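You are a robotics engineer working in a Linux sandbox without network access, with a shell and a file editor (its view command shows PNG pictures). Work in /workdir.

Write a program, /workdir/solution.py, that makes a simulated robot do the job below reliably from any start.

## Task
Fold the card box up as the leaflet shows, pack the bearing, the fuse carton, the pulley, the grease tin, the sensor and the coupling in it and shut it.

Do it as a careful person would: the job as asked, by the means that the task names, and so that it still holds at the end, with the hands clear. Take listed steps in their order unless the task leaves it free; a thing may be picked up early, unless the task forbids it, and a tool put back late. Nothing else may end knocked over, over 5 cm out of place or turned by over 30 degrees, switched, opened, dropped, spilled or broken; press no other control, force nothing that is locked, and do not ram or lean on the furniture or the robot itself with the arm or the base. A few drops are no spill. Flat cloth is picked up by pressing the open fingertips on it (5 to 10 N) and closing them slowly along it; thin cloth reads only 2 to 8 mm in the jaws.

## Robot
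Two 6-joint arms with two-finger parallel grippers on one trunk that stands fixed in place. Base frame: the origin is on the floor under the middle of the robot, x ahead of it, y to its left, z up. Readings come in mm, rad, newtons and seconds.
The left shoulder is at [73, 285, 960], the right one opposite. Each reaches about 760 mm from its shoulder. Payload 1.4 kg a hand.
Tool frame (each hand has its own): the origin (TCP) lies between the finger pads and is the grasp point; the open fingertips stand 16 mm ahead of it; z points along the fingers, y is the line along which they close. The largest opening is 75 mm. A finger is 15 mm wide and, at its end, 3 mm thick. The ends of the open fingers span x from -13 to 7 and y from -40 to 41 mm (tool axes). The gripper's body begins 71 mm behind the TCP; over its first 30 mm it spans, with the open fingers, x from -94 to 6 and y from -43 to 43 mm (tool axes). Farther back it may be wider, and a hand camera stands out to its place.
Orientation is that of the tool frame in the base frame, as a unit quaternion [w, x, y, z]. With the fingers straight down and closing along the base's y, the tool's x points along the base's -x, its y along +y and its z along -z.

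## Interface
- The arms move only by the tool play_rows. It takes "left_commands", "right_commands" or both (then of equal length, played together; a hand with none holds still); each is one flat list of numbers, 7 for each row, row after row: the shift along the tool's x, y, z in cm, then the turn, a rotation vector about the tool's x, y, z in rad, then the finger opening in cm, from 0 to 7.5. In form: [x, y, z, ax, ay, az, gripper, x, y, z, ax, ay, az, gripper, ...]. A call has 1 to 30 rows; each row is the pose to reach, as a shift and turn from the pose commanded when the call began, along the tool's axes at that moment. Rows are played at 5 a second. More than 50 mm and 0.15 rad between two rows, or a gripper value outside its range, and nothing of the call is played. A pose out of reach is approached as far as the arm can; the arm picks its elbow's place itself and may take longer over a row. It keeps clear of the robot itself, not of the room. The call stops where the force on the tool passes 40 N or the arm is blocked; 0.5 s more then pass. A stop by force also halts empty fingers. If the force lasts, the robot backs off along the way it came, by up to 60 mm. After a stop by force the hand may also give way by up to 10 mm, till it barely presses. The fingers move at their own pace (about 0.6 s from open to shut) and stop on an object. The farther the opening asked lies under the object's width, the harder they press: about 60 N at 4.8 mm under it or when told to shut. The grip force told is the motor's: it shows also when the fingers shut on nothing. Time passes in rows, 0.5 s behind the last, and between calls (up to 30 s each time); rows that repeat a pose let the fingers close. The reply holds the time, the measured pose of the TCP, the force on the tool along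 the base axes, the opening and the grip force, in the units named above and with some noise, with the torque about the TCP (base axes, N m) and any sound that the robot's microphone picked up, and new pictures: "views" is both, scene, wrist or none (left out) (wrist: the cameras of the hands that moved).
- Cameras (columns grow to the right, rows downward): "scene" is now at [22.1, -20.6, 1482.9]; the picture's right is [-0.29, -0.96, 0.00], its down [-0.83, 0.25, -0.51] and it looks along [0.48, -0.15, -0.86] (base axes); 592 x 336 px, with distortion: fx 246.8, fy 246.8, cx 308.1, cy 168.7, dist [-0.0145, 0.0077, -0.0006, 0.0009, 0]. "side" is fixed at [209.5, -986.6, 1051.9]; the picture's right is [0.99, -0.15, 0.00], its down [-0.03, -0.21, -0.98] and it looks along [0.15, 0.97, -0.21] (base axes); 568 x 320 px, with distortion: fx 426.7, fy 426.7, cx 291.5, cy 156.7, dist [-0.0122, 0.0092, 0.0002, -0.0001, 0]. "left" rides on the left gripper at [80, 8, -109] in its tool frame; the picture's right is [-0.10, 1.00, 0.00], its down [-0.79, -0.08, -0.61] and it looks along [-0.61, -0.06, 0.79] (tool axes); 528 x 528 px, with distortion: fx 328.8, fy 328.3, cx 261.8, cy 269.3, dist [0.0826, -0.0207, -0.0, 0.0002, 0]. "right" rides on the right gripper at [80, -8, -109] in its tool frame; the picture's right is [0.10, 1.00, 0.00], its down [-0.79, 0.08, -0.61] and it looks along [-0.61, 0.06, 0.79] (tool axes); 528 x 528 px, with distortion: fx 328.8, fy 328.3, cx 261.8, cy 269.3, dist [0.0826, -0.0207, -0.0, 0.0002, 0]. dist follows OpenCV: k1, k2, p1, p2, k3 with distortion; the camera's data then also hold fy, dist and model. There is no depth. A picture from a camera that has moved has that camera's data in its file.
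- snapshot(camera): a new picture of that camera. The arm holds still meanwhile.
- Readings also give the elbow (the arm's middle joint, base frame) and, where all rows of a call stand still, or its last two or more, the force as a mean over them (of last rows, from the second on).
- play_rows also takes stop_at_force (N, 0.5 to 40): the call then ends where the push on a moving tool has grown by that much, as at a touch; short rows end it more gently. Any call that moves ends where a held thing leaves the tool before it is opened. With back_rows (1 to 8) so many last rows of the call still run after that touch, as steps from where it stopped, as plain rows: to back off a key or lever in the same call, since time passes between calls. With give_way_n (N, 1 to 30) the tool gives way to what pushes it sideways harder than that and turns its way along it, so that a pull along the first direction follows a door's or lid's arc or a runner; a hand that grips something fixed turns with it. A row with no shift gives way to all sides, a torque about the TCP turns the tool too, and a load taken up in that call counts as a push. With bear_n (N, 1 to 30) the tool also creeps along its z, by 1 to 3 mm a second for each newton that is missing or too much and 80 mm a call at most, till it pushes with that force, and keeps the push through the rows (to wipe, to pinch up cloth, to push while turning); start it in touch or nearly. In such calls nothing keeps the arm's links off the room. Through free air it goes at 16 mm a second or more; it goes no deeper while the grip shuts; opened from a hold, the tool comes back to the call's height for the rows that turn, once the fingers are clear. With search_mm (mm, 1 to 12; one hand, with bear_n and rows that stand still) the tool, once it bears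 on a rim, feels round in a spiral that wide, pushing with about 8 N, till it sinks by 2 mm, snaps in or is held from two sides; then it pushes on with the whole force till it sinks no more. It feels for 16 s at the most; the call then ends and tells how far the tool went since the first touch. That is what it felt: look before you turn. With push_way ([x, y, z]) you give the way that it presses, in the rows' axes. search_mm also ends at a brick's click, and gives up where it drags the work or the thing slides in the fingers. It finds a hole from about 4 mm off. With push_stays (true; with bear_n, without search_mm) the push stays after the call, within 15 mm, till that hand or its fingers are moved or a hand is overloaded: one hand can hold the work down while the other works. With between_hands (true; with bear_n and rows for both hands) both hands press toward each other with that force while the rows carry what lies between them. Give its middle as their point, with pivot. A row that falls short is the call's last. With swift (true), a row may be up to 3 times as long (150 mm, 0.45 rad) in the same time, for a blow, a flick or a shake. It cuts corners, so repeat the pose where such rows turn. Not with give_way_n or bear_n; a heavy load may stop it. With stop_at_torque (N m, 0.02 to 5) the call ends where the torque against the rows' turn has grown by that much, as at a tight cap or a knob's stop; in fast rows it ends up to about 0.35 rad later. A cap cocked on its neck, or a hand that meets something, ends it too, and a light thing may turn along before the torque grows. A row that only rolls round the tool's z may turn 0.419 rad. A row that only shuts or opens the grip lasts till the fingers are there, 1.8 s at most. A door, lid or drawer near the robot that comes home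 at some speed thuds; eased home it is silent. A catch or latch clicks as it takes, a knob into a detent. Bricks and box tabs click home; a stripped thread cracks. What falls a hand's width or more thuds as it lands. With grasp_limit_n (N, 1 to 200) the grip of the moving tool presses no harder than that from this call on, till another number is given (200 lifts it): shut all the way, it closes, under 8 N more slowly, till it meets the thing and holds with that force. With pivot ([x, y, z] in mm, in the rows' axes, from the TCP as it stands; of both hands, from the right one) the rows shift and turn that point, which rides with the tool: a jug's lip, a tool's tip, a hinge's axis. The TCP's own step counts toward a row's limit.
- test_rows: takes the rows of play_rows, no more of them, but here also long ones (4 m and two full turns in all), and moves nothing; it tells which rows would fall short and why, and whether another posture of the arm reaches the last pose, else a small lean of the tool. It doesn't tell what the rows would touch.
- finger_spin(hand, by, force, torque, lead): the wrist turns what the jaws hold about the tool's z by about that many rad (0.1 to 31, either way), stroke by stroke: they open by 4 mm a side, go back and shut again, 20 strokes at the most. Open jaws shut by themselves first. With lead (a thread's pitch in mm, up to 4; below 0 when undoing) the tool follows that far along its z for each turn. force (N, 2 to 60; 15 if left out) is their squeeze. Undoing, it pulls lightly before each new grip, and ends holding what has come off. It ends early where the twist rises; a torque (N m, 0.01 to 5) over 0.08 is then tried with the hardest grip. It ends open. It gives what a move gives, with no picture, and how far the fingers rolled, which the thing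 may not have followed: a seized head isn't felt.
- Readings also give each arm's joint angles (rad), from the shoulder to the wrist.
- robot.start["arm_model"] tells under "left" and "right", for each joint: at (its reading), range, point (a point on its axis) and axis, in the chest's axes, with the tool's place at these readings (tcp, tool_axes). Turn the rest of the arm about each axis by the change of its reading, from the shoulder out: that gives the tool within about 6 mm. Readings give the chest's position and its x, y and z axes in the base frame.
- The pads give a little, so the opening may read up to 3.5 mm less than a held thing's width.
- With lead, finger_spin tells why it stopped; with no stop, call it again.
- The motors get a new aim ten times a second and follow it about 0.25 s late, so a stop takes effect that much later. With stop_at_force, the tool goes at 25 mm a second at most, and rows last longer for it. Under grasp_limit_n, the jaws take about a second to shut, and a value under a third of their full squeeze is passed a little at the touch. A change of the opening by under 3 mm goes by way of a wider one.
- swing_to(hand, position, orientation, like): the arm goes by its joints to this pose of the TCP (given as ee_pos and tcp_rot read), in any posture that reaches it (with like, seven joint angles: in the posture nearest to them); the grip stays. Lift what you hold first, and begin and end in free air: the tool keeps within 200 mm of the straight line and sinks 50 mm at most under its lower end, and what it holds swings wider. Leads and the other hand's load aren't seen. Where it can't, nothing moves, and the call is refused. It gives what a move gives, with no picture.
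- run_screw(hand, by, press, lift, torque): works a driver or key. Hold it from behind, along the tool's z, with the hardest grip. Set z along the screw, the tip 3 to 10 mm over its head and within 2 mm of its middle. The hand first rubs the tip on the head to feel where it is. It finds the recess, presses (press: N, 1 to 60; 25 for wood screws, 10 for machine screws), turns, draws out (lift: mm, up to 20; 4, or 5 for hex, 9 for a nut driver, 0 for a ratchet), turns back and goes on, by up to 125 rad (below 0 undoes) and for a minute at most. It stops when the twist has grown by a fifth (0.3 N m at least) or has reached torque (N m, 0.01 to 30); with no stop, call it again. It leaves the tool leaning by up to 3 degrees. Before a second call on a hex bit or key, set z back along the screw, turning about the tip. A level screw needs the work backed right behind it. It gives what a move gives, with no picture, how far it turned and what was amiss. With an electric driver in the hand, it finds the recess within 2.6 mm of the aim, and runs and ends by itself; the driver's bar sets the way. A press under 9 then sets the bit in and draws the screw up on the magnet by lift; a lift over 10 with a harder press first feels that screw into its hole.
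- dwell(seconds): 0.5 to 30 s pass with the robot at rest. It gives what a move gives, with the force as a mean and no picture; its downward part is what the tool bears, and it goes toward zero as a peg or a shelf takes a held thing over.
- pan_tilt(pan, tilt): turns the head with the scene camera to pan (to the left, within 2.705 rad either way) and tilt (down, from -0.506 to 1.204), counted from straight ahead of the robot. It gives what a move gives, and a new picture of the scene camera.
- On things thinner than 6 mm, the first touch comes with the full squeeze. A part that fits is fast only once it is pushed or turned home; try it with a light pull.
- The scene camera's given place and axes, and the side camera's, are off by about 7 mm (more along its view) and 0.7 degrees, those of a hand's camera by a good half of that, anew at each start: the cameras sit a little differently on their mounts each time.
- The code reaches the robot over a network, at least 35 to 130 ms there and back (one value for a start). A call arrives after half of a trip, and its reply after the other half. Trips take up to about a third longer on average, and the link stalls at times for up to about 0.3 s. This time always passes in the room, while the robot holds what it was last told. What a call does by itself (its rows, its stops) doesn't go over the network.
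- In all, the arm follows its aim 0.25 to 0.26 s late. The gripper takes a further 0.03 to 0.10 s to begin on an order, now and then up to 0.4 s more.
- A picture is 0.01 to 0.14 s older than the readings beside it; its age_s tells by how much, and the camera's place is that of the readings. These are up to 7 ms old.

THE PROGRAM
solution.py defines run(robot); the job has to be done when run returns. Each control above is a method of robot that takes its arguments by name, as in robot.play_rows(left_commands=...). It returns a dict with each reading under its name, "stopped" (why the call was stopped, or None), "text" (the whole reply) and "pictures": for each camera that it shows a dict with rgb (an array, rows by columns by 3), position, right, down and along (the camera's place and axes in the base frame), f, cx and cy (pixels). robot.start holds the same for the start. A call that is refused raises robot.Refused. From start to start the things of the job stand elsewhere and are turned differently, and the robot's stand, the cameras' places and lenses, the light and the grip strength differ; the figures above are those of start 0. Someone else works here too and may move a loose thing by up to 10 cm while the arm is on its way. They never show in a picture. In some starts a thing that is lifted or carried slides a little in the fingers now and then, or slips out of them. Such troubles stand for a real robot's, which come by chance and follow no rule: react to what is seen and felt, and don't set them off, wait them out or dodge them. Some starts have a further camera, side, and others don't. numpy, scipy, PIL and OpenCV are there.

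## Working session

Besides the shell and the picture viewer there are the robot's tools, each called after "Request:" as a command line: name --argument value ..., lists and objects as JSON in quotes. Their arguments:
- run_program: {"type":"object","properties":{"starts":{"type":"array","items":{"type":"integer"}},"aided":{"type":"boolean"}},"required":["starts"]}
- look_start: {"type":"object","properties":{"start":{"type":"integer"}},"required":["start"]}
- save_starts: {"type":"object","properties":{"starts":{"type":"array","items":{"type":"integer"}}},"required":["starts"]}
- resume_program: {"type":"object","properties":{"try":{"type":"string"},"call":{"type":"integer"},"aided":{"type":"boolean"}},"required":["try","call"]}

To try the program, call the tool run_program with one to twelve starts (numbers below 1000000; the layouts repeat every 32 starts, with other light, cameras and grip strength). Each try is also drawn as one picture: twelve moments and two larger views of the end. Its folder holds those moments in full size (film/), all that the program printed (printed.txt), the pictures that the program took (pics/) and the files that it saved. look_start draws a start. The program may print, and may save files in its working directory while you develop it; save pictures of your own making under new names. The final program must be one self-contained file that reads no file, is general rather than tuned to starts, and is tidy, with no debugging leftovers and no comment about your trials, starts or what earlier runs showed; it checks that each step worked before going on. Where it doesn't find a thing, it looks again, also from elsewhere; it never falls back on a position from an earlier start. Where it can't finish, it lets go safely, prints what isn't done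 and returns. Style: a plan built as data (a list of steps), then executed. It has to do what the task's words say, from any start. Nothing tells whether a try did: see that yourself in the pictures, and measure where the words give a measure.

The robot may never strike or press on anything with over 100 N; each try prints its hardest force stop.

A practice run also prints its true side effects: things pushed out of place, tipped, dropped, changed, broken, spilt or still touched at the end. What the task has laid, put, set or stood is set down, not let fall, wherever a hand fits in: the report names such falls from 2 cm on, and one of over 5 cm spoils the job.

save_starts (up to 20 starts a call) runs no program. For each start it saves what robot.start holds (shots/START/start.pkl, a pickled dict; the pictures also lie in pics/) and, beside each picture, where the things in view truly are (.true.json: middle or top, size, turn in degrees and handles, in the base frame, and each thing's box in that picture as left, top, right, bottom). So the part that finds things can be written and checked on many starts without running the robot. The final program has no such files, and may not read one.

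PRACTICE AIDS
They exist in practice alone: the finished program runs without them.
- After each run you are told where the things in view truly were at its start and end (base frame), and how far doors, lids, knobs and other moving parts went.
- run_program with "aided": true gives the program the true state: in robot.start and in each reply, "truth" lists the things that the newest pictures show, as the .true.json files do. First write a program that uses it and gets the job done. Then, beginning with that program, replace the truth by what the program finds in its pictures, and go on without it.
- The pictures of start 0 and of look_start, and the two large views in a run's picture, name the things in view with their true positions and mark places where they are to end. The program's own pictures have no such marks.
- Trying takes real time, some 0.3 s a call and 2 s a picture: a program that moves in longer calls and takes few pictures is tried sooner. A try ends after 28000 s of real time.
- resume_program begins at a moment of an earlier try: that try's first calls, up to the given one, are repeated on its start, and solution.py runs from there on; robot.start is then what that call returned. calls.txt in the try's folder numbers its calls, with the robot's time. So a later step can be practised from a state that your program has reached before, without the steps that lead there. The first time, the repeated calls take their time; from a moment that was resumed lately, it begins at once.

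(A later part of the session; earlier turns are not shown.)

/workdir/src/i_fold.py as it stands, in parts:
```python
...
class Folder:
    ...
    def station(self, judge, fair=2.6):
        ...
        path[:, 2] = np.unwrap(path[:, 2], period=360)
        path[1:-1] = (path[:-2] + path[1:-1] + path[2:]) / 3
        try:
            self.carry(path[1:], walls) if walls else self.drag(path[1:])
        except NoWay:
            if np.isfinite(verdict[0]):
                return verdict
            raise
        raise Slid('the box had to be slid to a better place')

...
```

Request:
run_program --starts '[44,47,48,54,56,57,59,60,61,62,63,74]' --aided true

```text
start 44: the program ran to its end; ended at 2019 s after 843 calls; force stops 2, the hardest at 40 N; side effects: none; picture: runs/078_start44/film.png
truly, at the start (base frame, mm): card box middle [390.0, 109.0, 741.0], turned -87.0 degrees; bearing middle [488.0, -103.0, 752.0], turned -98.0 degrees; card box inside top [391.0, 109.0, 743.0], turned -87.0 degrees; fuse carton middle [468.0, -191.0, 753.0], turned -107.0 degrees; pulley middle [566.0, -120.0, 754.0], turned -103.0 degrees; grease tin middle [546.0, -208.0, 753.0], turned -91.0 degrees; sensor middle [643.0, -142.0, 753.0], turned -100.0 degrees; coupling middle [624.0, -226.0, 755.0], turned -103.0 degrees; card box front wall middle [288.0, 104.0, 741.0], turned to -0.0 degrees (shut 90.0, open 0.0); card box wall top middle [261.0, 102.0, 741.0], turned to -0.0 degrees (shut 90.0, open 0.0); card box inner wall middle [233.0, 101.0, 741.0], turned to 0.0 degrees (shut 90.0, open 0.0); card box right front ear middle [293.0, -12.0, 741.0], turned to -0.0 degrees (shut 90.0, open 0.0); card box right side middle [396.0, -7.0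, 741.0], turned to 0.0 degrees (shut 90.0, open 0.0); card box left front ear middle [281.0, 220.0, 741.0], turned to -0.0 degrees (shut 90.0, open 0.0); card box left side middle [383.0, 225.0, 741.0], turned to 0.0 degrees (shut 90.0, open 0.0); card box back wall middle [491.0, 115.0, 741.0], turned to -0.0 degrees (shut 90.0, open 0.0)
truly, at the end (base frame, mm): card box middle [373.0, 32.0, 741.0], turned -38.0 degrees; bearing middle [353.0, 91.0, 751.0], turned -84.0 degrees; card box inside top [374.0, 33.0, 743.0], turned -38.0 degrees; fuse carton middle [313.0, 51.0, 752.0], turned 144.0 degrees; pulley middle [397.0, 69.0, 753.0], turned -100.0 degrees; grease tin middle [426.0, 32.0, 752.0], turned 142.0 degrees; sensor middle [399.0, -17.0, 752.0], turned -37.0 degrees; coupling middle [353.0, 34.0, 754.0], turned -150.0 degrees; card box leaflet middle [562.0, 486.0, 873.0], turned -93.0 degrees
truly, parts that move: card box front wall turns from 90 (shut) to 0 (open) degrees: -0 at the start, -0.2 to 90.6 on the way, 89.4 at the end; card box wall top turns from 90 (shut) to 0 (open) degrees: -0 at the start, -0 to 103.1 on the way, 86.6 at the end; card box inner wall turns from 90 (shut) to 0 (open) degrees: 0 at the start, 0 to 110.5 on the way, 92.5 at the end; card box right front ear turns from 90 (shut) to 0 (open) degrees: -0 at the start, -35.4 to 143.3 on the way, 89.6 at the end; card box right side turns from 90 (shut) to 0 (open) degrees: 0 at the start, 0 to 148.4 on the way, 91.4 at the end; card box left front ear turns from 90 (shut) to 0 (open) degrees: -0 at the start, -71.5 to 141.1 on the way, 89.6 at the end; card box left side turns from 90 (shut) to 0 (open) degrees: 0 at the start, 0 to 158.7 on the way, 90.1 at the end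; card box back wall turns from 90 (shut) to 0 (open) degrees: -0 at the start, -1.4 to 86.8 on the way, 86.8 at the end
DONE 843 2018.6

start 47: the program ran to its end; ended at 1785 s after 738 calls; force stops 0; side effects: none; picture: runs/078_start47/film.png
truly, at the start (base frame, mm): card box middle [307.0, 58.0, 741.0], turned -91.0 degrees; bearing middle [285.0, -155.0, 752.0], turned -97.0 degrees; card box inside top [308.0, 58.0, 743.0], turned -91.0 degrees; fuse carton middle [267.0, -243.0, 753.0], turned -106.0 degrees; pulley middle [363.0, -171.0, 754.0], turned -102.0 degrees; grease tin middle [345.0, -259.0, 753.0], turned -90.0 degrees; sensor middle [441.0, -191.0, 753.0], turned -99.0 degrees; coupling middle [424.0, -275.0, 755.0], turned -102.0 degrees; card box right side middle [304.0, -59.0, 741.0], turned to 0.0 degrees (shut 90.0, open 0.0); card box right front ear middle [202.0, -56.0, 741.0], turned to -0.0 degrees (shut 90.0, open 0.0); card box front wall middle [205.0, 60.0, 741.0], turned to -0.0 degrees (shut 90.0, open 0.0); card box wall top middle [178.0, 61.0, 741.0], turned to -0.0 degrees (shut 90.0, open 0.0); card box right back ear middle [405.0, -61.0, 741.0], turned to 0.0 degrees (shut 90.0, open 0.0); card box inner wall middle [150.0, 61.0, 741.0], turned to -0.0 degrees (shut 90.0, open 0.0); card box back wall middle [408.0, 55.0, 741.0], turned to -0.0 degrees (shut 90.0, open 0.0); spares tray middle [354.0, -215.0, 746.0], turned -102.0 degrees
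truly, at the end (base frame, mm): card box middle [428.0, 79.0, 741.0], turned 13.0 degrees; bearing middle [373.0, 107.0, 751.0], turned 180.0 degrees; card box inside top [427.0, 81.0, 743.0], turned 13.0 degrees; fuse carton middle [377.0, 50.0, 752.0], turned -166.0 degrees; pulley middle [413.0, 125.0, 753.0], turned -18.0 degrees; grease tin middle [467.0, 128.0, 752.0], turned 14.0 degrees; sensor middle [469.0, 69.0, 752.0], turned -166.0 degrees; coupling middle [423.0, 74.0, 754.0], turned -132.0 degrees; spares tray middle [354.0, -215.0, 746.0], turned -102.0 degrees
truly, parts that move: card box right side turns from 90 (shut) to 0 (open) degrees: 0 at the start, 0 to 153.5 on the way, 91.5 at the end; card box right front ear turns from 90 (shut) to 0 (open) degrees: -0 at the start, -54.5 to 147.4 on the way, 89.6 at the end; card box front wall turns from 90 (shut) to 0 (open) degrees: -0 at the start, -0 to 90.5 on the way, 89.4 at the end; card box wall top turns from 90 (shut) to 0 (open) degrees: -0 at the start, -0 to 101.6 on the way, 84 at the end; card box right back ear turns from 90 (shut) to 0 (open) degrees: 0 at the start, -54.5 to 147.4 on the way, 89.5 at the end; card box inner wall turns from 90 (shut) to 0 (open) degrees: -0 at the start, -0 to 110.3 on the way, 95.1 at the end; card box back wall turns from 90 (shut) to 0 (open) degrees: -0 at the start, -1.4 to 87.6 on the way, 87.6 at the end; card box right lid wing turns from 90 (shut) to 0 (open) degrees: 0 at the start, 0 to 159.1 on the way, 94 at the end
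DONE 738 1785.0

start 48: the program ran to its end; ended at 1666 s after 714 calls; force stops 0; side effects: none; picture: runs/078_start48/film.png
truly, at the start (base frame, mm): card box middle [341.0, 71.0, 741.0], turned -79.0 degrees; bearing middle [405.0, -298.0, 752.0], turned 5.0 degrees; card box inside top [342.0, 71.0, 743.0], turned -79.0 degrees; fuse carton middle [495.0, -298.0, 753.0], turned -4.0 degrees; pulley middle [406.0, -218.0, 754.0], turned 0.0 degrees; grease tin middle [496.0, -218.0, 753.0], turned 12.0 degrees; sensor middle [410.0, -138.0, 753.0], turned 3.0 degrees; coupling middle [496.0, -138.0, 755.0], turned 0.0 degrees; card box right front ear middle [262.0, -62.0, 741.0], turned to -0.0 degrees (shut 90.0, open 0.0); card box front wall middle [241.0, 52.0, 741.0], turned to -0.0 degrees (shut 90.0, open 0.0); card box wall top middle [214.0, 47.0, 741.0], turned to -0.0 degrees (shut 90.0, open 0.0); card box right side middle [362.0, -44.0, 741.0], turned to 0.0 degrees (shut 90.0, open 0.0); card box inner wall middle [187.0, 42.0, 741.0], turned to 0.0 degrees (shut 90.0, open 0.0); spares tray middle [451.0, -218.0, 746.0], turned 0.0 degrees; card box left front ear middle [219.0, 166.0, 741.0], turned to -0.0 degrees (shut 90.0, open 0.0); card box right back ear middle [461.0, -25.0, 741.0], turned to 0.0 degrees (shut 90.0, open 0.0)
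truly, at the end (base frame, mm): card box middle [393.0, 85.0, 741.0], turned 14.0 degrees; bearing middle [329.0, 112.0, 751.0], turned -107.0 degrees; card box inside top [392.0, 87.0, 743.0], turned 14.0 degrees; fuse carton middle [345.0, 56.0, 752.0], turned 15.0 degrees; pulley middle [380.0, 130.0, 753.0], turned 89.0 degrees; grease tin middle [433.0, 129.0, 752.0], turned 84.0 degrees; sensor middle [451.0, 79.0, 752.0], turned 14.0 degrees; coupling middle [441.0, -327.0, 759.0], turned 64.0 degrees; card box lid flap middle [344.0, 288.0, 893.0], turned to 65.8 degrees (shut 90.0, open 0.0); card box left lid wing middle [274.0, 215.0, 840.0], turned to 94.3 degrees (shut 90.0, open 0.0); card box lid middle [354.0, 245.0, 825.0], turned to 0.4 degrees (shut 90.0, open 0.0); card box right lid wing middle [440.0, 255.0, 840.0], turned to 94.1 degrees (shut 90.0, open 0.0)
truly, parts that move: card box right front ear turns from 90 (shut) to 0 (open) degrees: -0 at the start, -27 to 143.6 on the way, 89.6 at the end; card box front wall turns from 90 (shut) to 0 (open) degrees: -0 at the start, -0 to 90.6 on the way, 89.4 at the end; card box wall top turns from 90 (shut) to 0 (open) degrees: -0 at the start, -0 to 102.9 on the way, 88.2 at the end; card box right side turns from 90 (shut) to 0 (open) degrees: 0 at the start, 0 to 145.8 on the way, 91.5 at the end; card box inner wall turns from 90 (shut) to 0 (open) degrees: 0 at the start, 0 to 110.4 on the way, 91 at the end; card box left front ear turns from 90 (shut) to 0 (open) degrees: -0 at the start, -71.5 to 143.3 on the way, 89.6 at the end; card box right back ear turns from 90 (shut) to 0 (open) degrees: 0 at the start, -26.9 to 146.1 on the way, 88 at the end; card box right lid wing turns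 from 90 (shut) to 0 (open) degrees: 0 at the start, 0 to 158.4 on the way, 94.1 at the end
FAILED could not pack the coupling 714 1665.6

start 54: the program ran to its end; ended at 1664 s after 690 calls; force stops 0; side effects: none; picture: runs/078_start54/film.png
truly, at the start (base frame, mm): card box middle [414.0, 91.0, 741.0], turned -117.0 degrees; bearing middle [602.0, -344.0, 752.0], turned 99.0 degrees; card box inside top [416.0, 90.0, 743.0], turned -117.0 degrees; fuse carton middle [596.0, -254.0, 753.0], turned 90.0 degrees; pulley middle [522.0, -350.0, 754.0], turned 94.0 degrees; grease tin middle [516.0, -260.0, 753.0], turned 106.0 degrees; sensor middle [442.0, -351.0, 753.0], turned 97.0 degrees; coupling middle [436.0, -265.0, 755.0], turned 94.0 degrees; card box right front ear middle [270.0, 35.0, 741.0], turned to -0.0 degrees (shut 90.0, open 0.0); card box right side middle [361.0, -12.0, 741.0], turned to 0.0 degrees (shut 90.0, open 0.0); card box front wall middle [324.0, 138.0, 741.0], turned to -0.0 degrees (shut 90.0, open 0.0); card box wall top middle [300.0, 151.0, 741.0], turned to -0.0 degrees (shut 90.0, open 0.0); card box inner wall middle [275.0, 163.0, 741.0], turned to -0.0 degrees (shut 90.0, open 0.0); card box right back ear middle [450.0, -58.0, 741.0], turned to 0.0 degrees (shut 90.0, open 0.0); card box back wall middle [504.0, 45.0, 741.0], turned to -0.0 degrees (shut 90.0, open 0.0); card box left front ear middle [377.0, 241.0, 741.0], turned to -0.0 degrees (shut 90.0, open 0.0)
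truly, at the end (base frame, mm): card box middle [374.0, 74.0, 741.0], turned -39.0 degrees; bearing middle [355.0, 136.0, 751.0], turned -66.0 degrees; card box inside top [376.0, 75.0, 743.0], turned -39.0 degrees; fuse carton middle [327.0, 93.0, 752.0], turned 153.0 degrees; pulley middle [398.0, 114.0, 753.0], turned 138.0 degrees; grease tin middle [424.0, 74.0, 752.0], turned -7.0 degrees; sensor middle [392.0, 33.0, 752.0], turned -40.0 degrees; coupling middle [366.0, 69.0, 761.0], turned 98.0 degrees
truly, parts that move: card box right front ear turns from 90 (shut) to 0 (open) degrees: -0 at the start, -54.9 to 142.9 on the way, 89.6 at the end; card box right side turns from 90 (shut) to 0 (open) degrees: 0 at the start, 0 to 153.6 on the way, 91.4 at the end; card box front wall turns from 90 (shut) to 0 (open) degrees: -0 at the start, -0.1 to 90.6 on the way, 89.4 at the end; card box wall top turns from 90 (shut) to 0 (open) degrees: -0 at the start, -0 to 98.5 on the way, 87.6 at the end; card box inner wall turns from 90 (shut) to 0 (open) degrees: -0 at the start, -0 to 113.3 on the way, 91.6 at the end; card box right back ear turns from 90 (shut) to 0 (open) degrees: 0 at the start, -54.9 to 149 on the way, 87.9 at the end; card box back wall turns from 90 (shut) to 0 (open) degrees: -0 at the start, -1.5 to 87.6 on the way, 87.6 at the end; card box left front ear turns from 90 (shut) to 0 (open) degrees: -0 at the start, -27.9 to 135.4 on the way, 89.6 at the end
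DONE 690 1663.5

start 56: the program ran to its end; ended at 1792 s after 753 calls; force stops 0; side effects: none; picture: runs/078_start56/film.png
truly, at the start (base frame, mm): card box middle [433.0, 96.0, 741.0], turned -75.0 degrees; bearing middle [483.0, -324.0, 752.0], turned 4.0 degrees; card box inside top [435.0, 96.0, 743.0], turned -75.0 degrees; fuse carton middle [573.0, -325.0, 753.0], turned -5.0 degrees; pulley middle [484.0, -244.0, 754.0], turned -1.0 degrees; grease tin middle [574.0, -245.0, 753.0], turned 11.0 degrees; sensor middle [490.0, -164.0, 753.0], turned 2.0 degrees; coupling middle [576.0, -165.0, 755.0], turned -1.0 degrees; card box front wall middle [335.0, 70.0, 741.0], turned to -0.0 degrees (shut 90.0, open 0.0); card box wall top middle [308.0, 63.0, 741.0], turned to -0.0 degrees (shut 90.0, open 0.0); card box inner wall middle [282.0, 56.0, 741.0], turned to 0.0 degrees (shut 90.0, open 0.0); card box left front ear middle [305.0, 182.0, 741.0], turned to -0.0 degrees (shut 90.0, open 0.0); card box right front ear middle [364.0, -43.0, 741.0], turned to -0.0 degrees (shut 90.0, open 0.0); card box left side middle [404.0, 208.0, 741.0], turned to 0.0 degrees (shut 90.0, open 0.0); card box right side middle [463.0, -17.0, 741.0], turned to 0.0 degrees (shut 90.0, open 0.0); card box back wall middle [531.0, 122.0, 741.0], turned to -0.0 degrees (shut 90.0, open 0.0)
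truly, at the end (base frame, mm): card box middle [386.0, 85.0, 741.0], turned -35.0 degrees; bearing middle [366.0, 141.0, 751.0], turned -136.0 degrees; card box inside top [387.0, 87.0, 743.0], turned -35.0 degrees; fuse carton middle [332.0, 97.0, 752.0], turned -35.0 degrees; pulley middle [412.0, 120.0, 753.0], turned 14.0 degrees; grease tin middle [444.0, 83.0, 752.0], turned -88.0 degrees; sensor middle [410.0, 42.0, 752.0], turned 145.0 degrees; coupling middle [375.0, 80.0, 754.0], turned 179.0 degrees; card box left back ear middle [376.0, 182.0, 765.0], turned to 89.5 degrees (shut 90.0, open 0.0)
truly, parts that move: card box front wall turns from 90 (shut) to 0 (open) degrees: -0 at the start, -0 to 90.6 on the way, 89.4 at the end; card box wall top turns from 90 (shut) to 0 (open) degrees: -0 at the start, -0.1 to 98.5 on the way, 84.7 at the end; card box inner wall turns from 90 (shut) to 0 (open) degrees: 0 at the start, 0 to 110.5 on the way, 94.5 at the end; card box left front ear turns from 90 (shut) to 0 (open) degrees: -0 at the start, -65.5 to 129.9 on the way, 89.6 at the end; card box right front ear turns from 90 (shut) to 0 (open) degrees: -0 at the start, -21.8 to 138.7 on the way, 89.6 at the end; card box left side turns from 90 (shut) to 0 (open) degrees: 0 at the start, 0 to 156.9 on the way, 91.3 at the end; card box right side turns from 90 (shut) to 0 (open) degrees: 0 at the start, 0 to 143.9 on the way, 91.5 at the end; card box back wall turns from 90 (shut) to 0 (open) degrees: -0 at the start, -1.5 to 87.6 on the way, 87.6 at the end
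DONE 753 1791.7

start 57: the program ran to its end; ended at 1696 s after 721 calls; force stops 0; side effects: none; picture: runs/078_start57/film.png
truly, at the start (base frame, mm): card box middle [427.0, 244.0, 741.0], turned -104.0 degrees; bearing middle [418.0, -212.0, 752.0], turned 36.0 degrees; card box inside top [429.0, 243.0, 743.0], turned -104.0 degrees; fuse carton middle [495.0, -166.0, 753.0], turned 27.0 degrees; pulley middle [377.0, -143.0, 754.0], turned 31.0 degrees; grease tin middle [455.0, -97.0, 753.0], turned 43.0 degrees; sensor middle [340.0, -72.0, 753.0], turned 34.0 degrees; coupling middle [414.0, -28.0, 755.0], turned 31.0 degrees; card box right front ear middle [300.0, 156.0, 741.0], turned to -0.0 degrees (shut 90.0, open 0.0); card box right side middle [399.0, 131.0, 741.0], turned to 0.0 degrees (shut 90.0, open 0.0); card box front wall middle [329.0, 268.0, 741.0], turned to -0.0 degrees (shut 90.0, open 0.0); card box wall top middle [302.0, 275.0, 741.0], turned to -0.0 degrees (shut 90.0, open 0.0); card box right back ear middle [497.0, 107.0, 741.0], turned to 0.0 degrees (shut 90.0, open 0.0); card box inner wall middle [275.0, 282.0, 741.0], turned to 0.0 degrees (shut 90.0, open 0.0); spares tray middle [416.0, -120.0, 746.0], turned 31.0 degrees; card box back wall middle [525.0, 219.0, 741.0], turned to -0.0 degrees (shut 90.0, open 0.0)
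truly, at the end (base frame, mm): card box middle [426.0, 179.0, 741.0], turned 14.0 degrees; bearing middle [364.0, 206.0, 751.0], turned 102.0 degrees; card box inside top [425.0, 181.0, 743.0], turned 14.0 degrees; fuse carton middle [377.0, 144.0, 752.0], turned 15.0 degrees; pulley middle [414.0, 221.0, 753.0], turned 53.0 degrees; grease tin middle [460.0, 220.0, 752.0], turned 50.0 degrees; sensor middle [484.0, 167.0, 752.0], turned 14.0 degrees; coupling middle [425.0, 163.0, 754.0], turned 13.0 degrees; card box left back ear middle [346.0, 235.0, 767.0], turned to 89.3 degrees (shut 90.0, open 0.0); card box back wall middle [407.0, 255.0, 766.0], turned to 86.8 degrees (shut 90.0, open 0.0); card box right back ear middle [470.0, 265.0, 765.0], turned to 89.5 degrees (shut 90.0, open 0.0); card box left lid wing middle [342.0, 162.0, 782.0], turned to 95.2 degrees (shut 90.0, open 0.0); card box lid middle [424.0, 187.0, 800.0], turned to 85.6 degrees (shut 90.0, open 0.0); card box left side middle [336.0, 157.0, 766.0], turned to 88.9 degrees (shut 90.0, open 0.0)
truly, parts that move: card box right front ear turns from 90 (shut) to 0 (open) degrees: -0 at the start, -52.4 to 143.6 on the way, 89.6 at the end; card box right side turns from 90 (shut) to 0 (open) degrees: 0 at the start, 0 to 152.9 on the way, 91.5 at the end; card box front wall turns from 90 (shut) to 0 (open) degrees: -0 at the start, -0 to 90.6 on the way, 89.5 at the end; card box wall top turns from 90 (shut) to 0 (open) degrees: -0 at the start, -0 to 98.4 on the way, 81.2 at the end; card box right back ear turns from 90 (shut) to 0 (open) degrees: 0 at the start, -52.3 to 146.9 on the way, 89.5 at the end; card box inner wall turns from 90 (shut) to 0 (open) degrees: 0 at the start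, 0 to 103.7 on the way, 97.9 at the end; card box back wall turns from 90 (shut) to 0 (open) degrees: -0 at the start, -1.2 to 86.8 on the way, 86.8 at the end; card box left front ear turns from 90 (shut) to 0 (open) degrees: -0 at the start, -26.5 to 138.7 on the way, 89.6 at the end
DONE 720 1696.1

start 59: the program ran to its end; ended at 1239 s after 484 calls; force stops 0; side effects: none; picture: runs/078_start59/film.png
truly, at the start (base frame, mm): card box middle [395.0, 205.0, 741.0], turned -90.0 degrees; bearing middle [381.0, -290.0, 752.0], turned 45.0 degrees; card box inside top [396.0, 205.0, 743.0], turned -90.0 degrees; fuse carton middle [450.0, -232.0, 753.0], turned 36.0 degrees; pulley middle [330.0, -228.0, 754.0], turned 40.0 degrees; grease tin middle [399.0, -171.0, 753.0], turned 52.0 degrees; sensor middle [281.0, -164.0, 753.0], turned 43.0 degrees; coupling middle [347.0, -109.0, 755.0], turned 40.0 degrees; spares tray middle [364.0, -199.0, 746.0], turned 40.0 degrees; card box right front ear middle [292.0, 89.0, 741.0], turned to -0.0 degrees (shut 90.0, open 0.0); card box right side middle [394.0, 89.0, 741.0], turned to 0.0 degrees (shut 90.0, open 0.0); card box wall top middle [266.0, 206.0, 741.0], turned to -0.0 degrees (shut 90.0, open 0.0); card box front wall middle [293.0, 205.0, 741.0], turned to -0.0 degrees (shut 90.0, open 0.0); card box inner wall middle [238.0, 206.0, 741.0], turned to -0.0 degrees (shut 90.0, open 0.0); card box right back ear middle [495.0, 88.0, 741.0], turned to 0.0 degrees (shut 90.0, open 0.0); card box left front ear middle [293.0, 321.0, 741.0], turned to -0.0 degrees (shut 90.0, open 0.0)
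truly, at the end (base frame, mm): card box middle [446.0, 91.0, 741.0], turned -96.0 degrees; bearing middle [381.0, -290.0, 752.0], turned 45.0 degrees; card box inside top [447.0, 91.0, 743.0], turned -96.0 degrees; fuse carton middle [450.0, -232.0, 753.0], turned 36.0 degrees; pulley middle [330.0, -228.0, 754.0], turned 40.0 degrees; grease tin middle [399.0, -171.0, 753.0], turned 52.0 degrees; sensor middle [281.0, -164.0, 753.0], turned 43.0 degrees; coupling middle [347.0, -109.0, 755.0], turned 40.0 degrees; card box leaflet middle [496.0, 571.0, 873.0], turned -89.0 degrees; card box left front ear middle [356.0, 207.0, 764.0], turned to -22.3 degrees (shut 90.0, open 0.0); spares tray middle [364.0, -199.0, 746.0], turned 40.0 degrees
truly, parts that move: card box right front ear turns from 90 (shut) to 0 (open) degrees: -0 at the start, -37 to 143.2 on the way, 85 at the end; card box right side turns from 90 (shut) to 0 (open) degrees: 0 at the start, 0 to 148.9 on the way, 88.9 at the end; card box wall top turns from 90 (shut) to 0 (open) degrees: -0 at the start, -0 to 118.6 on the way, 47 at the end; card box front wall turns from 90 (shut) to 0 (open) degrees: -0 at the start, -0.1 to 85 on the way, 11.6 at the end; card box inner wall turns from 90 (shut) to 0 (open) degrees: -0 at the start, -1.7 to 8.3 on the way, 0.5 at the end; card box right back ear turns from 90 (shut) to 0 (open) degrees: 0 at the start, -37 to 152.3 on the way, 89.9 at the end; card box left front ear turns from 90 (shut) to 0 (open) degrees: -0 at the start, -70.4 to 0.7 on the way, -22.3 at the end; card box left side turns from 90 (shut) to 0 (open) degrees: 0 at the start, 0 to 158.3 on the way, 82.1 at the end
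FAILED could not raise the front wall 484 1239.2

start 60: the program ran to its end; ended at 1922 s after 793 calls; force stops 0; side effects: none; picture: runs/078_start60/film.png
truly, at the start (base frame, mm): card box middle [348.0, 103.0, 741.0], turned 36.0 degrees; bearing middle [423.0, -220.0, 752.0], turned -141.0 degrees; card box inside top [347.0, 105.0, 743.0], turned 36.0 degrees; fuse carton middle [348.0, -271.0, 753.0], turned -150.0 degrees; pulley middle [467.0, -287.0, 754.0], turned -146.0 degrees; grease tin middle [393.0, -337.0, 753.0], turned -134.0 degrees; sensor middle [509.0, -356.0, 753.0], turned -143.0 degrees; coupling middle [437.0, -403.0, 755.0], turned -146.0 degrees; card box left side middle [254.0, 35.0, 741.0], turned to 0.0 degrees (shut 90.0, open 0.0); card box left front ear middle [315.0, -48.0, 741.0], turned to -0.0 degrees (shut 90.0, open 0.0); card box left back ear middle [195.0, 116.0, 741.0], turned to 0.0 degrees (shut 90.0, open 0.0); card box front wall middle [408.0, 21.0, 741.0], turned to -0.0 degrees (shut 90.0, open 0.0); card box wall top middle [424.0, -1.0, 741.0], turned to -0.0 degrees (shut 90.0, open 0.0); card box back wall middle [289.0, 185.0, 741.0], turned to -0.0 degrees (shut 90.0, open 0.0); card box inner wall middle [440.0, -23.0, 741.0], turned to -0.0 degrees (shut 90.0, open 0.0); spares tray middle [430.0, -312.0, 746.0], turned -146.0 degrees
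truly, at the end (base frame, mm): card box middle [385.0, 83.0, 741.0], turned -33.0 degrees; bearing middle [362.0, 149.0, 751.0], turned 72.0 degrees; card box inside top [386.0, 85.0, 743.0], turned -33.0 degrees; fuse carton middle [328.0, 94.0, 752.0], turned 148.0 degrees; pulley middle [410.0, 121.0, 753.0], turned -94.0 degrees; grease tin middle [450.0, 85.0, 752.0], turned -43.0 degrees; sensor middle [412.0, 38.0, 752.0], turned -32.0 degrees; coupling middle [370.0, 77.0, 754.0], turned 97.0 degrees; spares tray middle [431.0, -310.0, 746.0], turned -146.0 degrees; card box left back ear middle [372.0, 180.0, 766.0], turned to 89.4 degrees (shut 90.0, open 0.0)
truly, parts that move: card box left side turns from 90 (shut) to 0 (open) degrees: 0 at the start, 0 to 151.9 on the way, 90 at the end; card box left front ear turns from 90 (shut) to 0 (open) degrees: -0 at the start, -49.1 to 132.4 on the way, 89.6 at the end; card box left back ear turns from 90 (shut) to 0 (open) degrees: 0 at the start, -49 to 147 on the way, 89.4 at the end; card box front wall turns from 90 (shut) to 0 (open) degrees: -0 at the start, -0 to 90.6 on the way, 89.4 at the end; card box wall top turns from 90 (shut) to 0 (open) degrees: -0 at the start, -0 to 98.3 on the way, 83.7 at the end; card box back wall turns from 90 (shut) to 0 (open) degrees: -0 at the start, -1.4 to 86.8 on the way, 86.8 at the end; card box inner wall turns from 90 (shut) to 0 (open) degrees: -0 at the start, -0 to 110.9 on the way, 95.4 at the end; card box lid flap turns from 90 (shut) to 0 (open) degrees: 0 at the start, -19 to 116.3 on the way, 91.5 at the end
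DONE 793 1922.3

start 61: the program ran to its end; ended at 2536 s after 1019 calls; force stops 0; side effects: none; picture: runs/078_start61/film.png
truly, at the start (base frame, mm): card box middle [396.0, 257.0, 741.0], turned -90.0 degrees; bearing middle [390.0, -73.0, 752.0], turned -112.0 degrees; card box inside top [398.0, 257.0, 743.0], turned -90.0 degrees; fuse carton middle [350.0, -153.0, 753.0], turned -121.0 degrees; pulley middle [462.0, -109.0, 754.0], turned -117.0 degrees; grease tin middle [422.0, -189.0, 753.0], turned -105.0 degrees; sensor middle [532.0, -148.0, 753.0], turned -114.0 degrees; coupling middle [493.0, -225.0, 755.0], turned -117.0 degrees; spares tray middle [442.0, -149.0, 746.0], turned -117.0 degrees; card box right front ear middle [294.0, 141.0, 741.0], turned to -0.0 degrees (shut 90.0, open 0.0); card box right side middle [396.0, 141.0, 741.0], turned to 0.0 degrees (shut 90.0, open 0.0); card box front wall middle [295.0, 257.0, 741.0], turned to -0.0 degrees (shut 90.0, open 0.0); card box wall top middle [267.0, 257.0, 741.0], turned to -0.0 degrees (shut 90.0, open 0.0); card box inner wall middle [240.0, 257.0, 741.0], turned to 0.0 degrees (shut 90.0, open 0.0); card box right back ear middle [497.0, 141.0, 741.0], turned to 0.0 degrees (shut 90.0, open 0.0); card box back wall middle [498.0, 257.0, 741.0], turned to -0.0 degrees (shut 90.0, open 0.0)
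truly, at the end (base frame, mm): card box middle [420.0, 150.0, 741.0], turned 15.0 degrees; bearing middle [363.0, 175.0, 751.0], turned 159.0 degrees; card box inside top [420.0, 151.0, 743.0], turned 15.0 degrees; fuse carton middle [371.0, 117.0, 752.0], turned -164.0 degrees; pulley middle [410.0, 192.0, 753.0], turned -61.0 degrees; grease tin middle [462.0, 195.0, 752.0], turned -8.0 degrees; sensor middle [464.0, 139.0, 752.0], turned -124.0 degrees; coupling middle [418.0, 139.0, 754.0], turned -83.0 degrees; card box left back ear middle [340.0, 204.0, 766.0], turned to 89.5 degrees (shut 90.0, open 0.0); card box leaflet middle [550.0, 652.0, 873.0], turned -97.0 degrees; card box back wall middle [400.0, 225.0, 766.0], turned to 87.6 degrees (shut 90.0, open 0.0)
truly, parts that move: card box right front ear turns from 90 (shut) to 0 (open) degrees: -0 at the start, -63.7 to 143.2 on the way, 89.6 at the end; card box right side turns from 90 (shut) to 0 (open) degrees: 0 at the start, 0 to 156.3 on the way, 91.5 at the end; card box front wall turns from 90 (shut) to 0 (open) degrees: -0 at the start, -0 to 90.6 on the way, 89.4 at the end; card box wall top turns from 90 (shut) to 0 (open) degrees: -0 at the start, -0 to 103.7 on the way, 92.8 at the end; card box inner wall turns from 90 (shut) to 0 (open) degrees: 0 at the start, 0 to 110.7 on the way, 86.4 at the end; card box right back ear turns from 90 (shut) to 0 (open) degrees: 0 at the start, -63.6 to 137 on the way, 89.5 at the end; card box back wall turns from 90 (shut) to 0 (open) degrees: -0 at the start, -1.3 to 87.6 on the way, 87.6 at the end; card box left front ear turns from 90 (shut) to 0 (open) degrees: -0 at the start, -72.4 to 143.4 on the way, 89.6 at the end
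DONE 1018 2535.9

start 62: the program ran to its end; ended at 1130 s after 435 calls; force stops 0; side effects: none; picture: runs/078_start62/film.png
truly, at the start (base frame, mm): card box middle [422.0, 59.0, 741.0], turned -92.0 degrees; bearing middle [550.0, -186.0, 752.0], turned 177.0 degrees; card box inside top [424.0, 59.0, 743.0], turned -92.0 degrees; fuse carton middle [461.0, -174.0, 753.0], turned 168.0 degrees; pulley middle [539.0, -265.0, 754.0], turned 172.0 degrees; grease tin middle [450.0, -253.0, 753.0], turned -176.0 degrees; sensor middle [524.0, -344.0, 753.0], turned 175.0 degrees; coupling middle [439.0, -332.0, 755.0], turned 172.0 degrees; card box inner wall middle [265.0, 65.0, 741.0], turned to 0.0 degrees (shut 90.0, open 0.0); card box wall top middle [293.0, 64.0, 741.0], turned to -0.0 degrees (shut 90.0, open 0.0); card box front wall middle [321.0, 63.0, 741.0], turned to -0.0 degrees (shut 90.0, open 0.0); card box right front ear middle [316.0, -53.0, 741.0], turned to -0.0 degrees (shut 90.0, open 0.0); card box left front ear middle [323.0, 179.0, 741.0], turned to -0.0 degrees (shut 90.0, open 0.0); card box right side middle [418.0, -57.0, 741.0], turned to 0.0 degrees (shut 90.0, open 0.0); card box left side middle [426.0, 176.0, 741.0], turned to 0.0 degrees (shut 90.0, open 0.0); card box back wall middle [523.0, 56.0, 741.0], turned to -0.0 degrees (shut 90.0, open 0.0)
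truly, at the end (base frame, mm): card box middle [414.0, 54.0, 741.0], turned -94.0 degrees; bearing middle [550.0, -186.0, 752.0], turned 177.0 degrees; card box inside top [416.0, 54.0, 743.0], turned -94.0 degrees; fuse carton middle [461.0, -174.0, 753.0], turned 168.0 degrees; pulley middle [539.0, -265.0, 754.0], turned 172.0 degrees; grease tin middle [450.0, -253.0, 753.0], turned -176.0 degrees; sensor middle [524.0, -344.0, 753.0], turned 175.0 degrees; coupling middle [439.0, -332.0, 755.0], turned 172.0 degrees
truly, parts that move: card box inner wall turns from 90 (shut) to 0 (open) degrees: 0 at the start, -2.1 to 9.2 on the way, -1.4 at the end; card box wall top turns from 90 (shut) to 0 (open) degrees: -0 at the start, -0 to 118.6 on the way, 24 at the end; card box front wall turns from 90 (shut) to 0 (open) degrees: -0 at the start, -0.1 to 90.6 on the way, 12 at the end; card box right front ear turns from 90 (shut) to 0 (open) degrees: -0 at the start, -27.9 to 137 on the way, 81.2 at the end; card box left front ear turns from 90 (shut) to 0 (open) degrees: -0 at the start, -35.4 to 137.7 on the way, 81.6 at the end; card box right side turns from 90 (shut) to 0 (open) degrees: 0 at the start, 0 to 146.8 on the way, 84.9 at the end; card box left side turns from 90 (shut) to 0 (open) degrees: 0 at the start, 0 to 148.4 on the way, 88.9 at the end; card box back wall turns from 90 (shut) to 0 (open) degrees: -0 at the start, -1.5 to 0.1 on the way, 0 at the end
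FAILED could not raise the front wall 435 1130.3

start 63: the program ran to its end; ended at 1908 s after 809 calls; force stops 0; side effects: none; picture: runs/078_start63/film.png
truly, at the start (base frame, mm): card box middle [316.0, 230.0, 741.0], turned -113.0 degrees; bearing middle [318.0, -159.0, 752.0], turned -46.0 degrees; card box inside top [317.0, 230.0, 743.0], turned -113.0 degrees; fuse carton middle [375.0, -229.0, 753.0], turned -55.0 degrees; pulley middle [381.0, -109.0, 754.0], turned -51.0 degrees; grease tin middle [437.0, -179.0, 753.0], turned -39.0 degrees; sensor middle [445.0, -61.0, 753.0], turned -48.0 degrees; coupling middle [499.0, -128.0, 755.0], turned -51.0 degrees; spares tray middle [409.0, -144.0, 746.0], turned -51.0 degrees; card box right side middle [269.0, 124.0, 741.0], turned to 0.0 degrees (shut 90.0, open 0.0); card box right back ear middle [362.0, 84.0, 741.0], turned to 0.0 degrees (shut 90.0, open 0.0); card box right front ear middle [175.0, 165.0, 741.0], turned to -0.0 degrees (shut 90.0, open 0.0); card box back wall middle [408.0, 190.0, 741.0], turned to -0.0 degrees (shut 90.0, open 0.0); card box front wall middle [223.0, 271.0, 741.0], turned to -0.0 degrees (shut 90.0, open 0.0); card box right lid wing middle [457.0, 54.0, 741.0], turned to 0.0 degrees (shut 90.0, open 0.0); card box wall top middle [197.0, 282.0, 741.0], turned to -0.0 degrees (shut 90.0, open 0.0)
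truly, at the end (base frame, mm): card box middle [387.0, 129.0, 741.0], turned 23.0 degrees; bearing middle [323.0, 136.0, 751.0], turned -36.0 degrees; card box inside top [386.0, 130.0, 743.0], turned 23.0 degrees; fuse carton middle [342.0, 85.0, 752.0], turned 27.0 degrees; pulley middle [367.0, 168.0, 753.0], turned -123.0 degrees; grease tin middle [421.0, 181.0, 752.0], turned 110.0 degrees; sensor middle [431.0, 125.0, 752.0], turned -156.0 degrees; coupling middle [384.0, 109.0, 754.0], turned -137.0 degrees; card box back wall middle [356.0, 200.0, 766.0], turned to 86.8 degrees (shut 90.0, open 0.0); card box left back ear middle [299.0, 171.0, 766.0], turned to 89.4 degrees (shut 90.0, open 0.0); card box right back ear middle [416.0, 221.0, 765.0], turned to 89.5 degrees (shut 90.0, open 0.0); card box leaflet middle [586.0, 616.0, 873.0], turned -104.0 degrees
truly, parts that move: card box right side turns from 90 (shut) to 0 (open) degrees: 0 at the start, 0 to 155.6 on the way, 91.4 at the end; card box right back ear turns from 90 (shut) to 0 (open) degrees: 0 at the start, -61.6 to 134.3 on the way, 89.5 at the end; card box right front ear turns from 90 (shut) to 0 (open) degrees: -0 at the start, -61.6 to 141.7 on the way, 89.6 at the end; card box back wall turns from 90 (shut) to 0 (open) degrees: -0 at the start, -1.2 to 86.8 on the way, 86.8 at the end; card box front wall turns from 90 (shut) to 0 (open) degrees: -0 at the start, -0 to 90.6 on the way, 89.4 at the end; card box right lid wing turns from 90 (shut) to 0 (open) degrees: 0 at the start, 0 to 158.2 on the way, 93.1 at the end; card box wall top turns from 90 (shut) to 0 (open) degrees: -0 at the start, -0 to 113.8 on the way, 91.7 at the end; card box left front ear turns from 90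 (shut) to 0 (open) degrees: -0 at the start, -24.3 to 143.4 on the way, 89.6 at the end
DONE 809 1907.6

start 74: the program ran to its end; ended at 1989 s after 830 calls; force stops 0; side effects: none; picture: runs/078_start74/film.png
truly, at the start (base frame, mm): card box middle [406.0, 299.0, 741.0], turned -120.0 degrees; bearing middle [436.0, -247.0, 752.0], turned 10.0 degrees; card box inside top [407.0, 299.0, 743.0], turned -120.0 degrees; fuse carton middle [526.0, -239.0, 753.0], turned 1.0 degrees; pulley middle [430.0, -167.0, 754.0], turned 5.0 degrees; grease tin middle [520.0, -160.0, 753.0], turned 17.0 degrees; sensor middle [427.0, -87.0, 753.0], turned 8.0 degrees; coupling middle [513.0, -80.0, 755.0], turned 5.0 degrees; card box right side middle [347.0, 199.0, 741.0], turned to 0.0 degrees (shut 90.0, open 0.0); card box right back ear middle [434.0, 148.0, 741.0], turned to 0.0 degrees (shut 90.0, open 0.0); card box right front ear middle [258.0, 251.0, 741.0], turned to -0.0 degrees (shut 90.0, open 0.0); spares tray middle [475.0, -163.0, 746.0], turned 5.0 degrees; card box right lid wing middle [525.0, 107.0, 741.0], turned to 0.0 degrees (shut 90.0, open 0.0); card box back wall middle [493.0, 248.0, 741.0], turned to -0.0 degrees (shut 90.0, open 0.0); card box front wall middle [318.0, 351.0, 741.0], turned to -0.0 degrees (shut 90.0, open 0.0); card box wall top middle [294.0, 365.0, 741.0], turned to -0.0 degrees (shut 90.0, open 0.0)
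truly, at the end (base frame, mm): card box middle [403.0, 141.0, 741.0], turned -34.0 degrees; bearing middle [381.0, 203.0, 751.0], turned 47.0 degrees; card box inside top [404.0, 142.0, 743.0], turned -34.0 degrees; fuse carton middle [347.0, 152.0, 752.0], turned -34.0 degrees; pulley middle [424.0, 177.0, 753.0], turned 92.0 degrees; grease tin middle [462.0, 140.0, 752.0], turned -105.0 degrees; sensor middle [425.0, 100.0, 752.0], turned 147.0 degrees; coupling middle [392.0, 135.0, 754.0], turned 37.0 degrees; card box left back ear middle [390.0, 238.0, 766.0], turned to 89.4 degrees (shut 90.0, open 0.0); card box left side middle [327.0, 192.0, 766.0], turned to 89.9 degrees (shut 90.0, open 0.0); card box left lid wing middle [334.0, 192.0, 768.0], turned to 93.0 degrees (shut 90.0, open 0.0)
truly, parts that move: card box right side turns from 90 (shut) to 0 (open) degrees: 0 at the start, 0 to 151.2 on the way, 91.5 at the end; card box right back ear turns from 90 (shut) to 0 (open) degrees: 0 at the start, -41.6 to 139.4 on the way, 88 at the end; card box right front ear turns from 90 (shut) to 0 (open) degrees: -0 at the start, -46.7 to 140.7 on the way, 89.6 at the end; card box right lid wing turns from 90 (shut) to 0 (open) degrees: 0 at the start, 0 to 159.1 on the way, 94 at the end; card box back wall turns from 90 (shut) to 0 (open) degrees: -0 at the start, -1.5 to 87.6 on the way, 87.6 at the end; card box front wall turns from 90 (shut) to 0 (open) degrees: -0 at the start, -0 to 90.6 on the way, 89.4 at the end; card box wall top turns from 90 (shut) to 0 (open) degrees: -0 at the start, -0 to 97.5 on the way, 86.6 at the end; card box inner wall turns from 90 (shut) to 0 (open) degrees: -0 at the start, -0 to 111.3 on the way, 92.5 at the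 end
DONE 828 1989.0
```

```bash
cd /workdir; for d in runs/078_*; do echo "${d:14}: $(grep '^==\|^##' $d/log.txt | sed 's/the box had to be slid to a better place/SLID/; s/the //g' | awk '/^==/{if($0==last&&!slid)printf "[%s]", substr($0,4); last=$0; slid=0} /^##/{if($0~/SLID/)slid=1; else printf "{%s}", substr($0,4,75)}')"; done; for s in 44 47 54 56 57 60 61 63 74; do echo $s $(grep SURVEY runs/078_start$s/log.txt | tail -1 | grep -o "back:.*"); done
```

```text
44: [fold front left ear in]{roll front wall over ears: stopped in row 2 (right hand): force on tool pas}[roll front wall over ears]{roll front wall over ears: stopped in row 3 (right hand): force on tool pas}{pack fuse carton: fuse carton was missed}[pack fuse carton][pack sensor]
47: [lift left side][fold front left ear in][bend right wing]
48: [fold front left ear in]{pack coupling: stopped in row 10 (right hand): held thing left tool; comman}[pack coupling]{pack coupling: stopped in row 10 (right hand): held thing left tool; comman}[pack coupling]{pack coupling: coupling is not where it should be}[pack coupling]{pack coupling: coupling is not where it should be}[pack coupling]{pack coupling: coupling is not where it should be}[pack coupling]{pack coupling: coupling is not where it should be}[pack coupling]{pack coupling: coupling is not where it should be}[pack coupling]{pack coupling: coupling is not where it should be}[pack coupling]{pack coupling: coupling is not where it should be}[pack coupling]{pack coupling: coupling is not where it should be}[pack coupling]{pack coupling: coupling is not where it should be}[pack coupling]{pack coupling: coupling is not where it should be}[pack coupling]{pack coupling: coupling is not where it should be}[pack coupling]{pack coupling: coupling is not where it should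 be}[pack coupling]{pack coupling: coupling is not where it should be}[pack coupling]{pack coupling: coupling is not where it should be}[pack coupling]{pack coupling: coupling is not where it should be}[pack coupling]{pack coupling: coupling is not where it should be}[pack coupling]{pack coupling: coupling is not where it should be}
54: 
56: [lift right side]
57: 
59: [raise front wall][raise front wall][raise front wall][raise front wall]
60: [lift right side]
61: [lift right side][lift right side][lift right side][lift right side][raise right side]{lift left side: stopped in row 8 (right hand): arm was blocked (hand on som}[lift left side][fold front left ear in][bend right wing]
62: [raise front wall][raise front wall][raise front wall][raise front wall]
63: [lift right side][raise right side][raise right side]{pack coupling: stopped in row 5 (right hand): held thing left tool; command}[pack coupling]
74: [raise right side][raise right side][raise right side][raise right side]
44 back:88(87) lid:86(85) wing_r:90(94) wing_l:90(94) tuck:72(92) lying 0 packed 6
47 back:89(88) lid:90(95) wing_r:90(94) wing_l:90(93) tuck:90(85) lying 0 packed 6
54 back:88(88) lid:92(95) wing_r:90 wing_l:90(91) tuck:115(85) lying 0 packed 6
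56 back:88(88) lid:88(95) wing_r:90(93) wing_l:90(93) tuck:79(85) lying 0 packed 6
57 back:90(87) lid:84(86) wing_r:90 wing_l:81(95) tuck:117(92) lying 0 packed 6
60 back:88(87) lid:86(86) wing_r:90 wing_l:91(97) tuck:97(92) lying 0 packed 6
61 back:89(88) lid:92(95) wing_r:90 wing_l:90(92) tuck:108(85) lying 0 packed 6
63 back:86(87) lid:87(86) wing_r:90(93) wing_l:88(92) tuck:105(92) lying 0 packed 6
74 back:88(88) lid:84(95) wing_r:90(94) wing_l:90(93) tuck:78(85) lying 0 packed 6
```

```bash
cd /workdir; awk '/== shut the lid/{p=1} p' runs/078_start57/log.txt | grep -v "settle\|glance" | sed 's/ear_..:[0-9()]* //g; s/; the commanded.*//; s/\(front\|top\|inner\):[0-9()]* //g' | cut -c1-220 | head -40
```

```text
== shut the lid
  station [431 180 17]1.2 1 0.4s
> 671 left p [0 200 189] z [0 0 -100] x [-100 0 0] hold [-86 -66 55] [30 65 -69] [-51 73 46] -13
  682 risen at [-1 17 163] err [-1 -1 0] felt [0 -1 0] w 74.8 hold [0 1 -3] tuck:66 lid:12 side_l:89 wing_r:95 box [429 175 741 16 0]
  685 over at [0 -44 103] err [0 0 1] felt [0 -1 -2] w 74.8 hold [1 0 -3] tuck:66 lid:55 wing_l:94 side_l:89 box [429 175 741 16 0]
  686 guide at [-1 -51 87] err [-1 0 -1] felt [0 -1 -2] w 74.8 hold [0 1 -3] tuck:66 lid:64 wing_l:94 side_l:89 box [429 175 741 16 0]
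  687 guide at [-1 -35 90] err [-1 5 0] felt [0 0 -2] w 53.0 hold [1 0 -3] tuck:88 lid:70 wing_l:94 side_l:89 box [429 175 741 16 0]
  688 guide at [-1 -29 93] err [-1 7 2] felt [0 2 -4] w 42.2 hold [0 0 -4] tuck:108 lid:70 wing_l:94 side_l:89 box [429 175 741 16 0]
  689 guide at [-1 -33 80] err [-1 7 4] felt [-1 2 -3] w 42.5 hold [0 0 -4] tuck:107 lid:74 wing_l:93 side_l:89 box [429 175 741 16 0]
  690 guide at [-1 -37 70] err [-1 7 5] felt [-1 2 -5] w 42.5 hold [0 0 -4] tuck:105 lid:79 wing_l:93 side_l:89 box [429 175 741 16 0]
  692 down at [-3 -47 68] err [-3 14 -5] felt [0 -2 -1] w 74.8 tuck:93 lid:84 wing_r:94 box [424 184 741 15 0]
  693 down at [-4 -53 65] err [-4 19 3] felt [0 -4 -5] w 74.8 tuck:93 lid:84 wing_r:94 box [425 179 741 14 0]
  694 down at [-3 -53 64] err [-3 20 12] felt [0 -4 -9] w 74.8 tuck:93 lid:84 wing_r:94 box [425 179 741 14 0]
  695 pressed at [-3 -54 64] err [-3 19 12] felt [0 -4 -9] w 74.8 tuck:93 lid:84 wing_r:94 box [426 179 741 14 0]
  696 leave at [3 -65 110] err [3 8 -4] felt [0 -1 2] w 74.8 tuck:92 lid:85 wing_r:94 box [426 179 741 14 0]
SURVEY 705 t 1652 cpu 206 [425 184 14] [-1.5  5.2  0. ] side_r:90 side_l:91(89) back:88(87) lid:88(85) wing_r:90 wing_l:80(93) tuck:117(92) lying 0 packed 6
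== press the lid home
  station [425 184 14]0.2 1 0.0s
> 705 left p [0 -48 107] z [0 0 -100] x [-50 87 0]
  711 home at [-3 -47 66] err [-3 1 14] felt [1 0 -12] w 0.0 tuck:91 lid:86 wing_l:95 box [426 179 741 14 0]
SURVEY 720 t 1696 cpu 210 [427 184 14] [ 1.   5.  -0.1] side_r:90 side_l:90(89) back:90(87) lid:84(86) wing_r:90 wing_l:81(95) tuck:117(92) lying 0 packed 6
```

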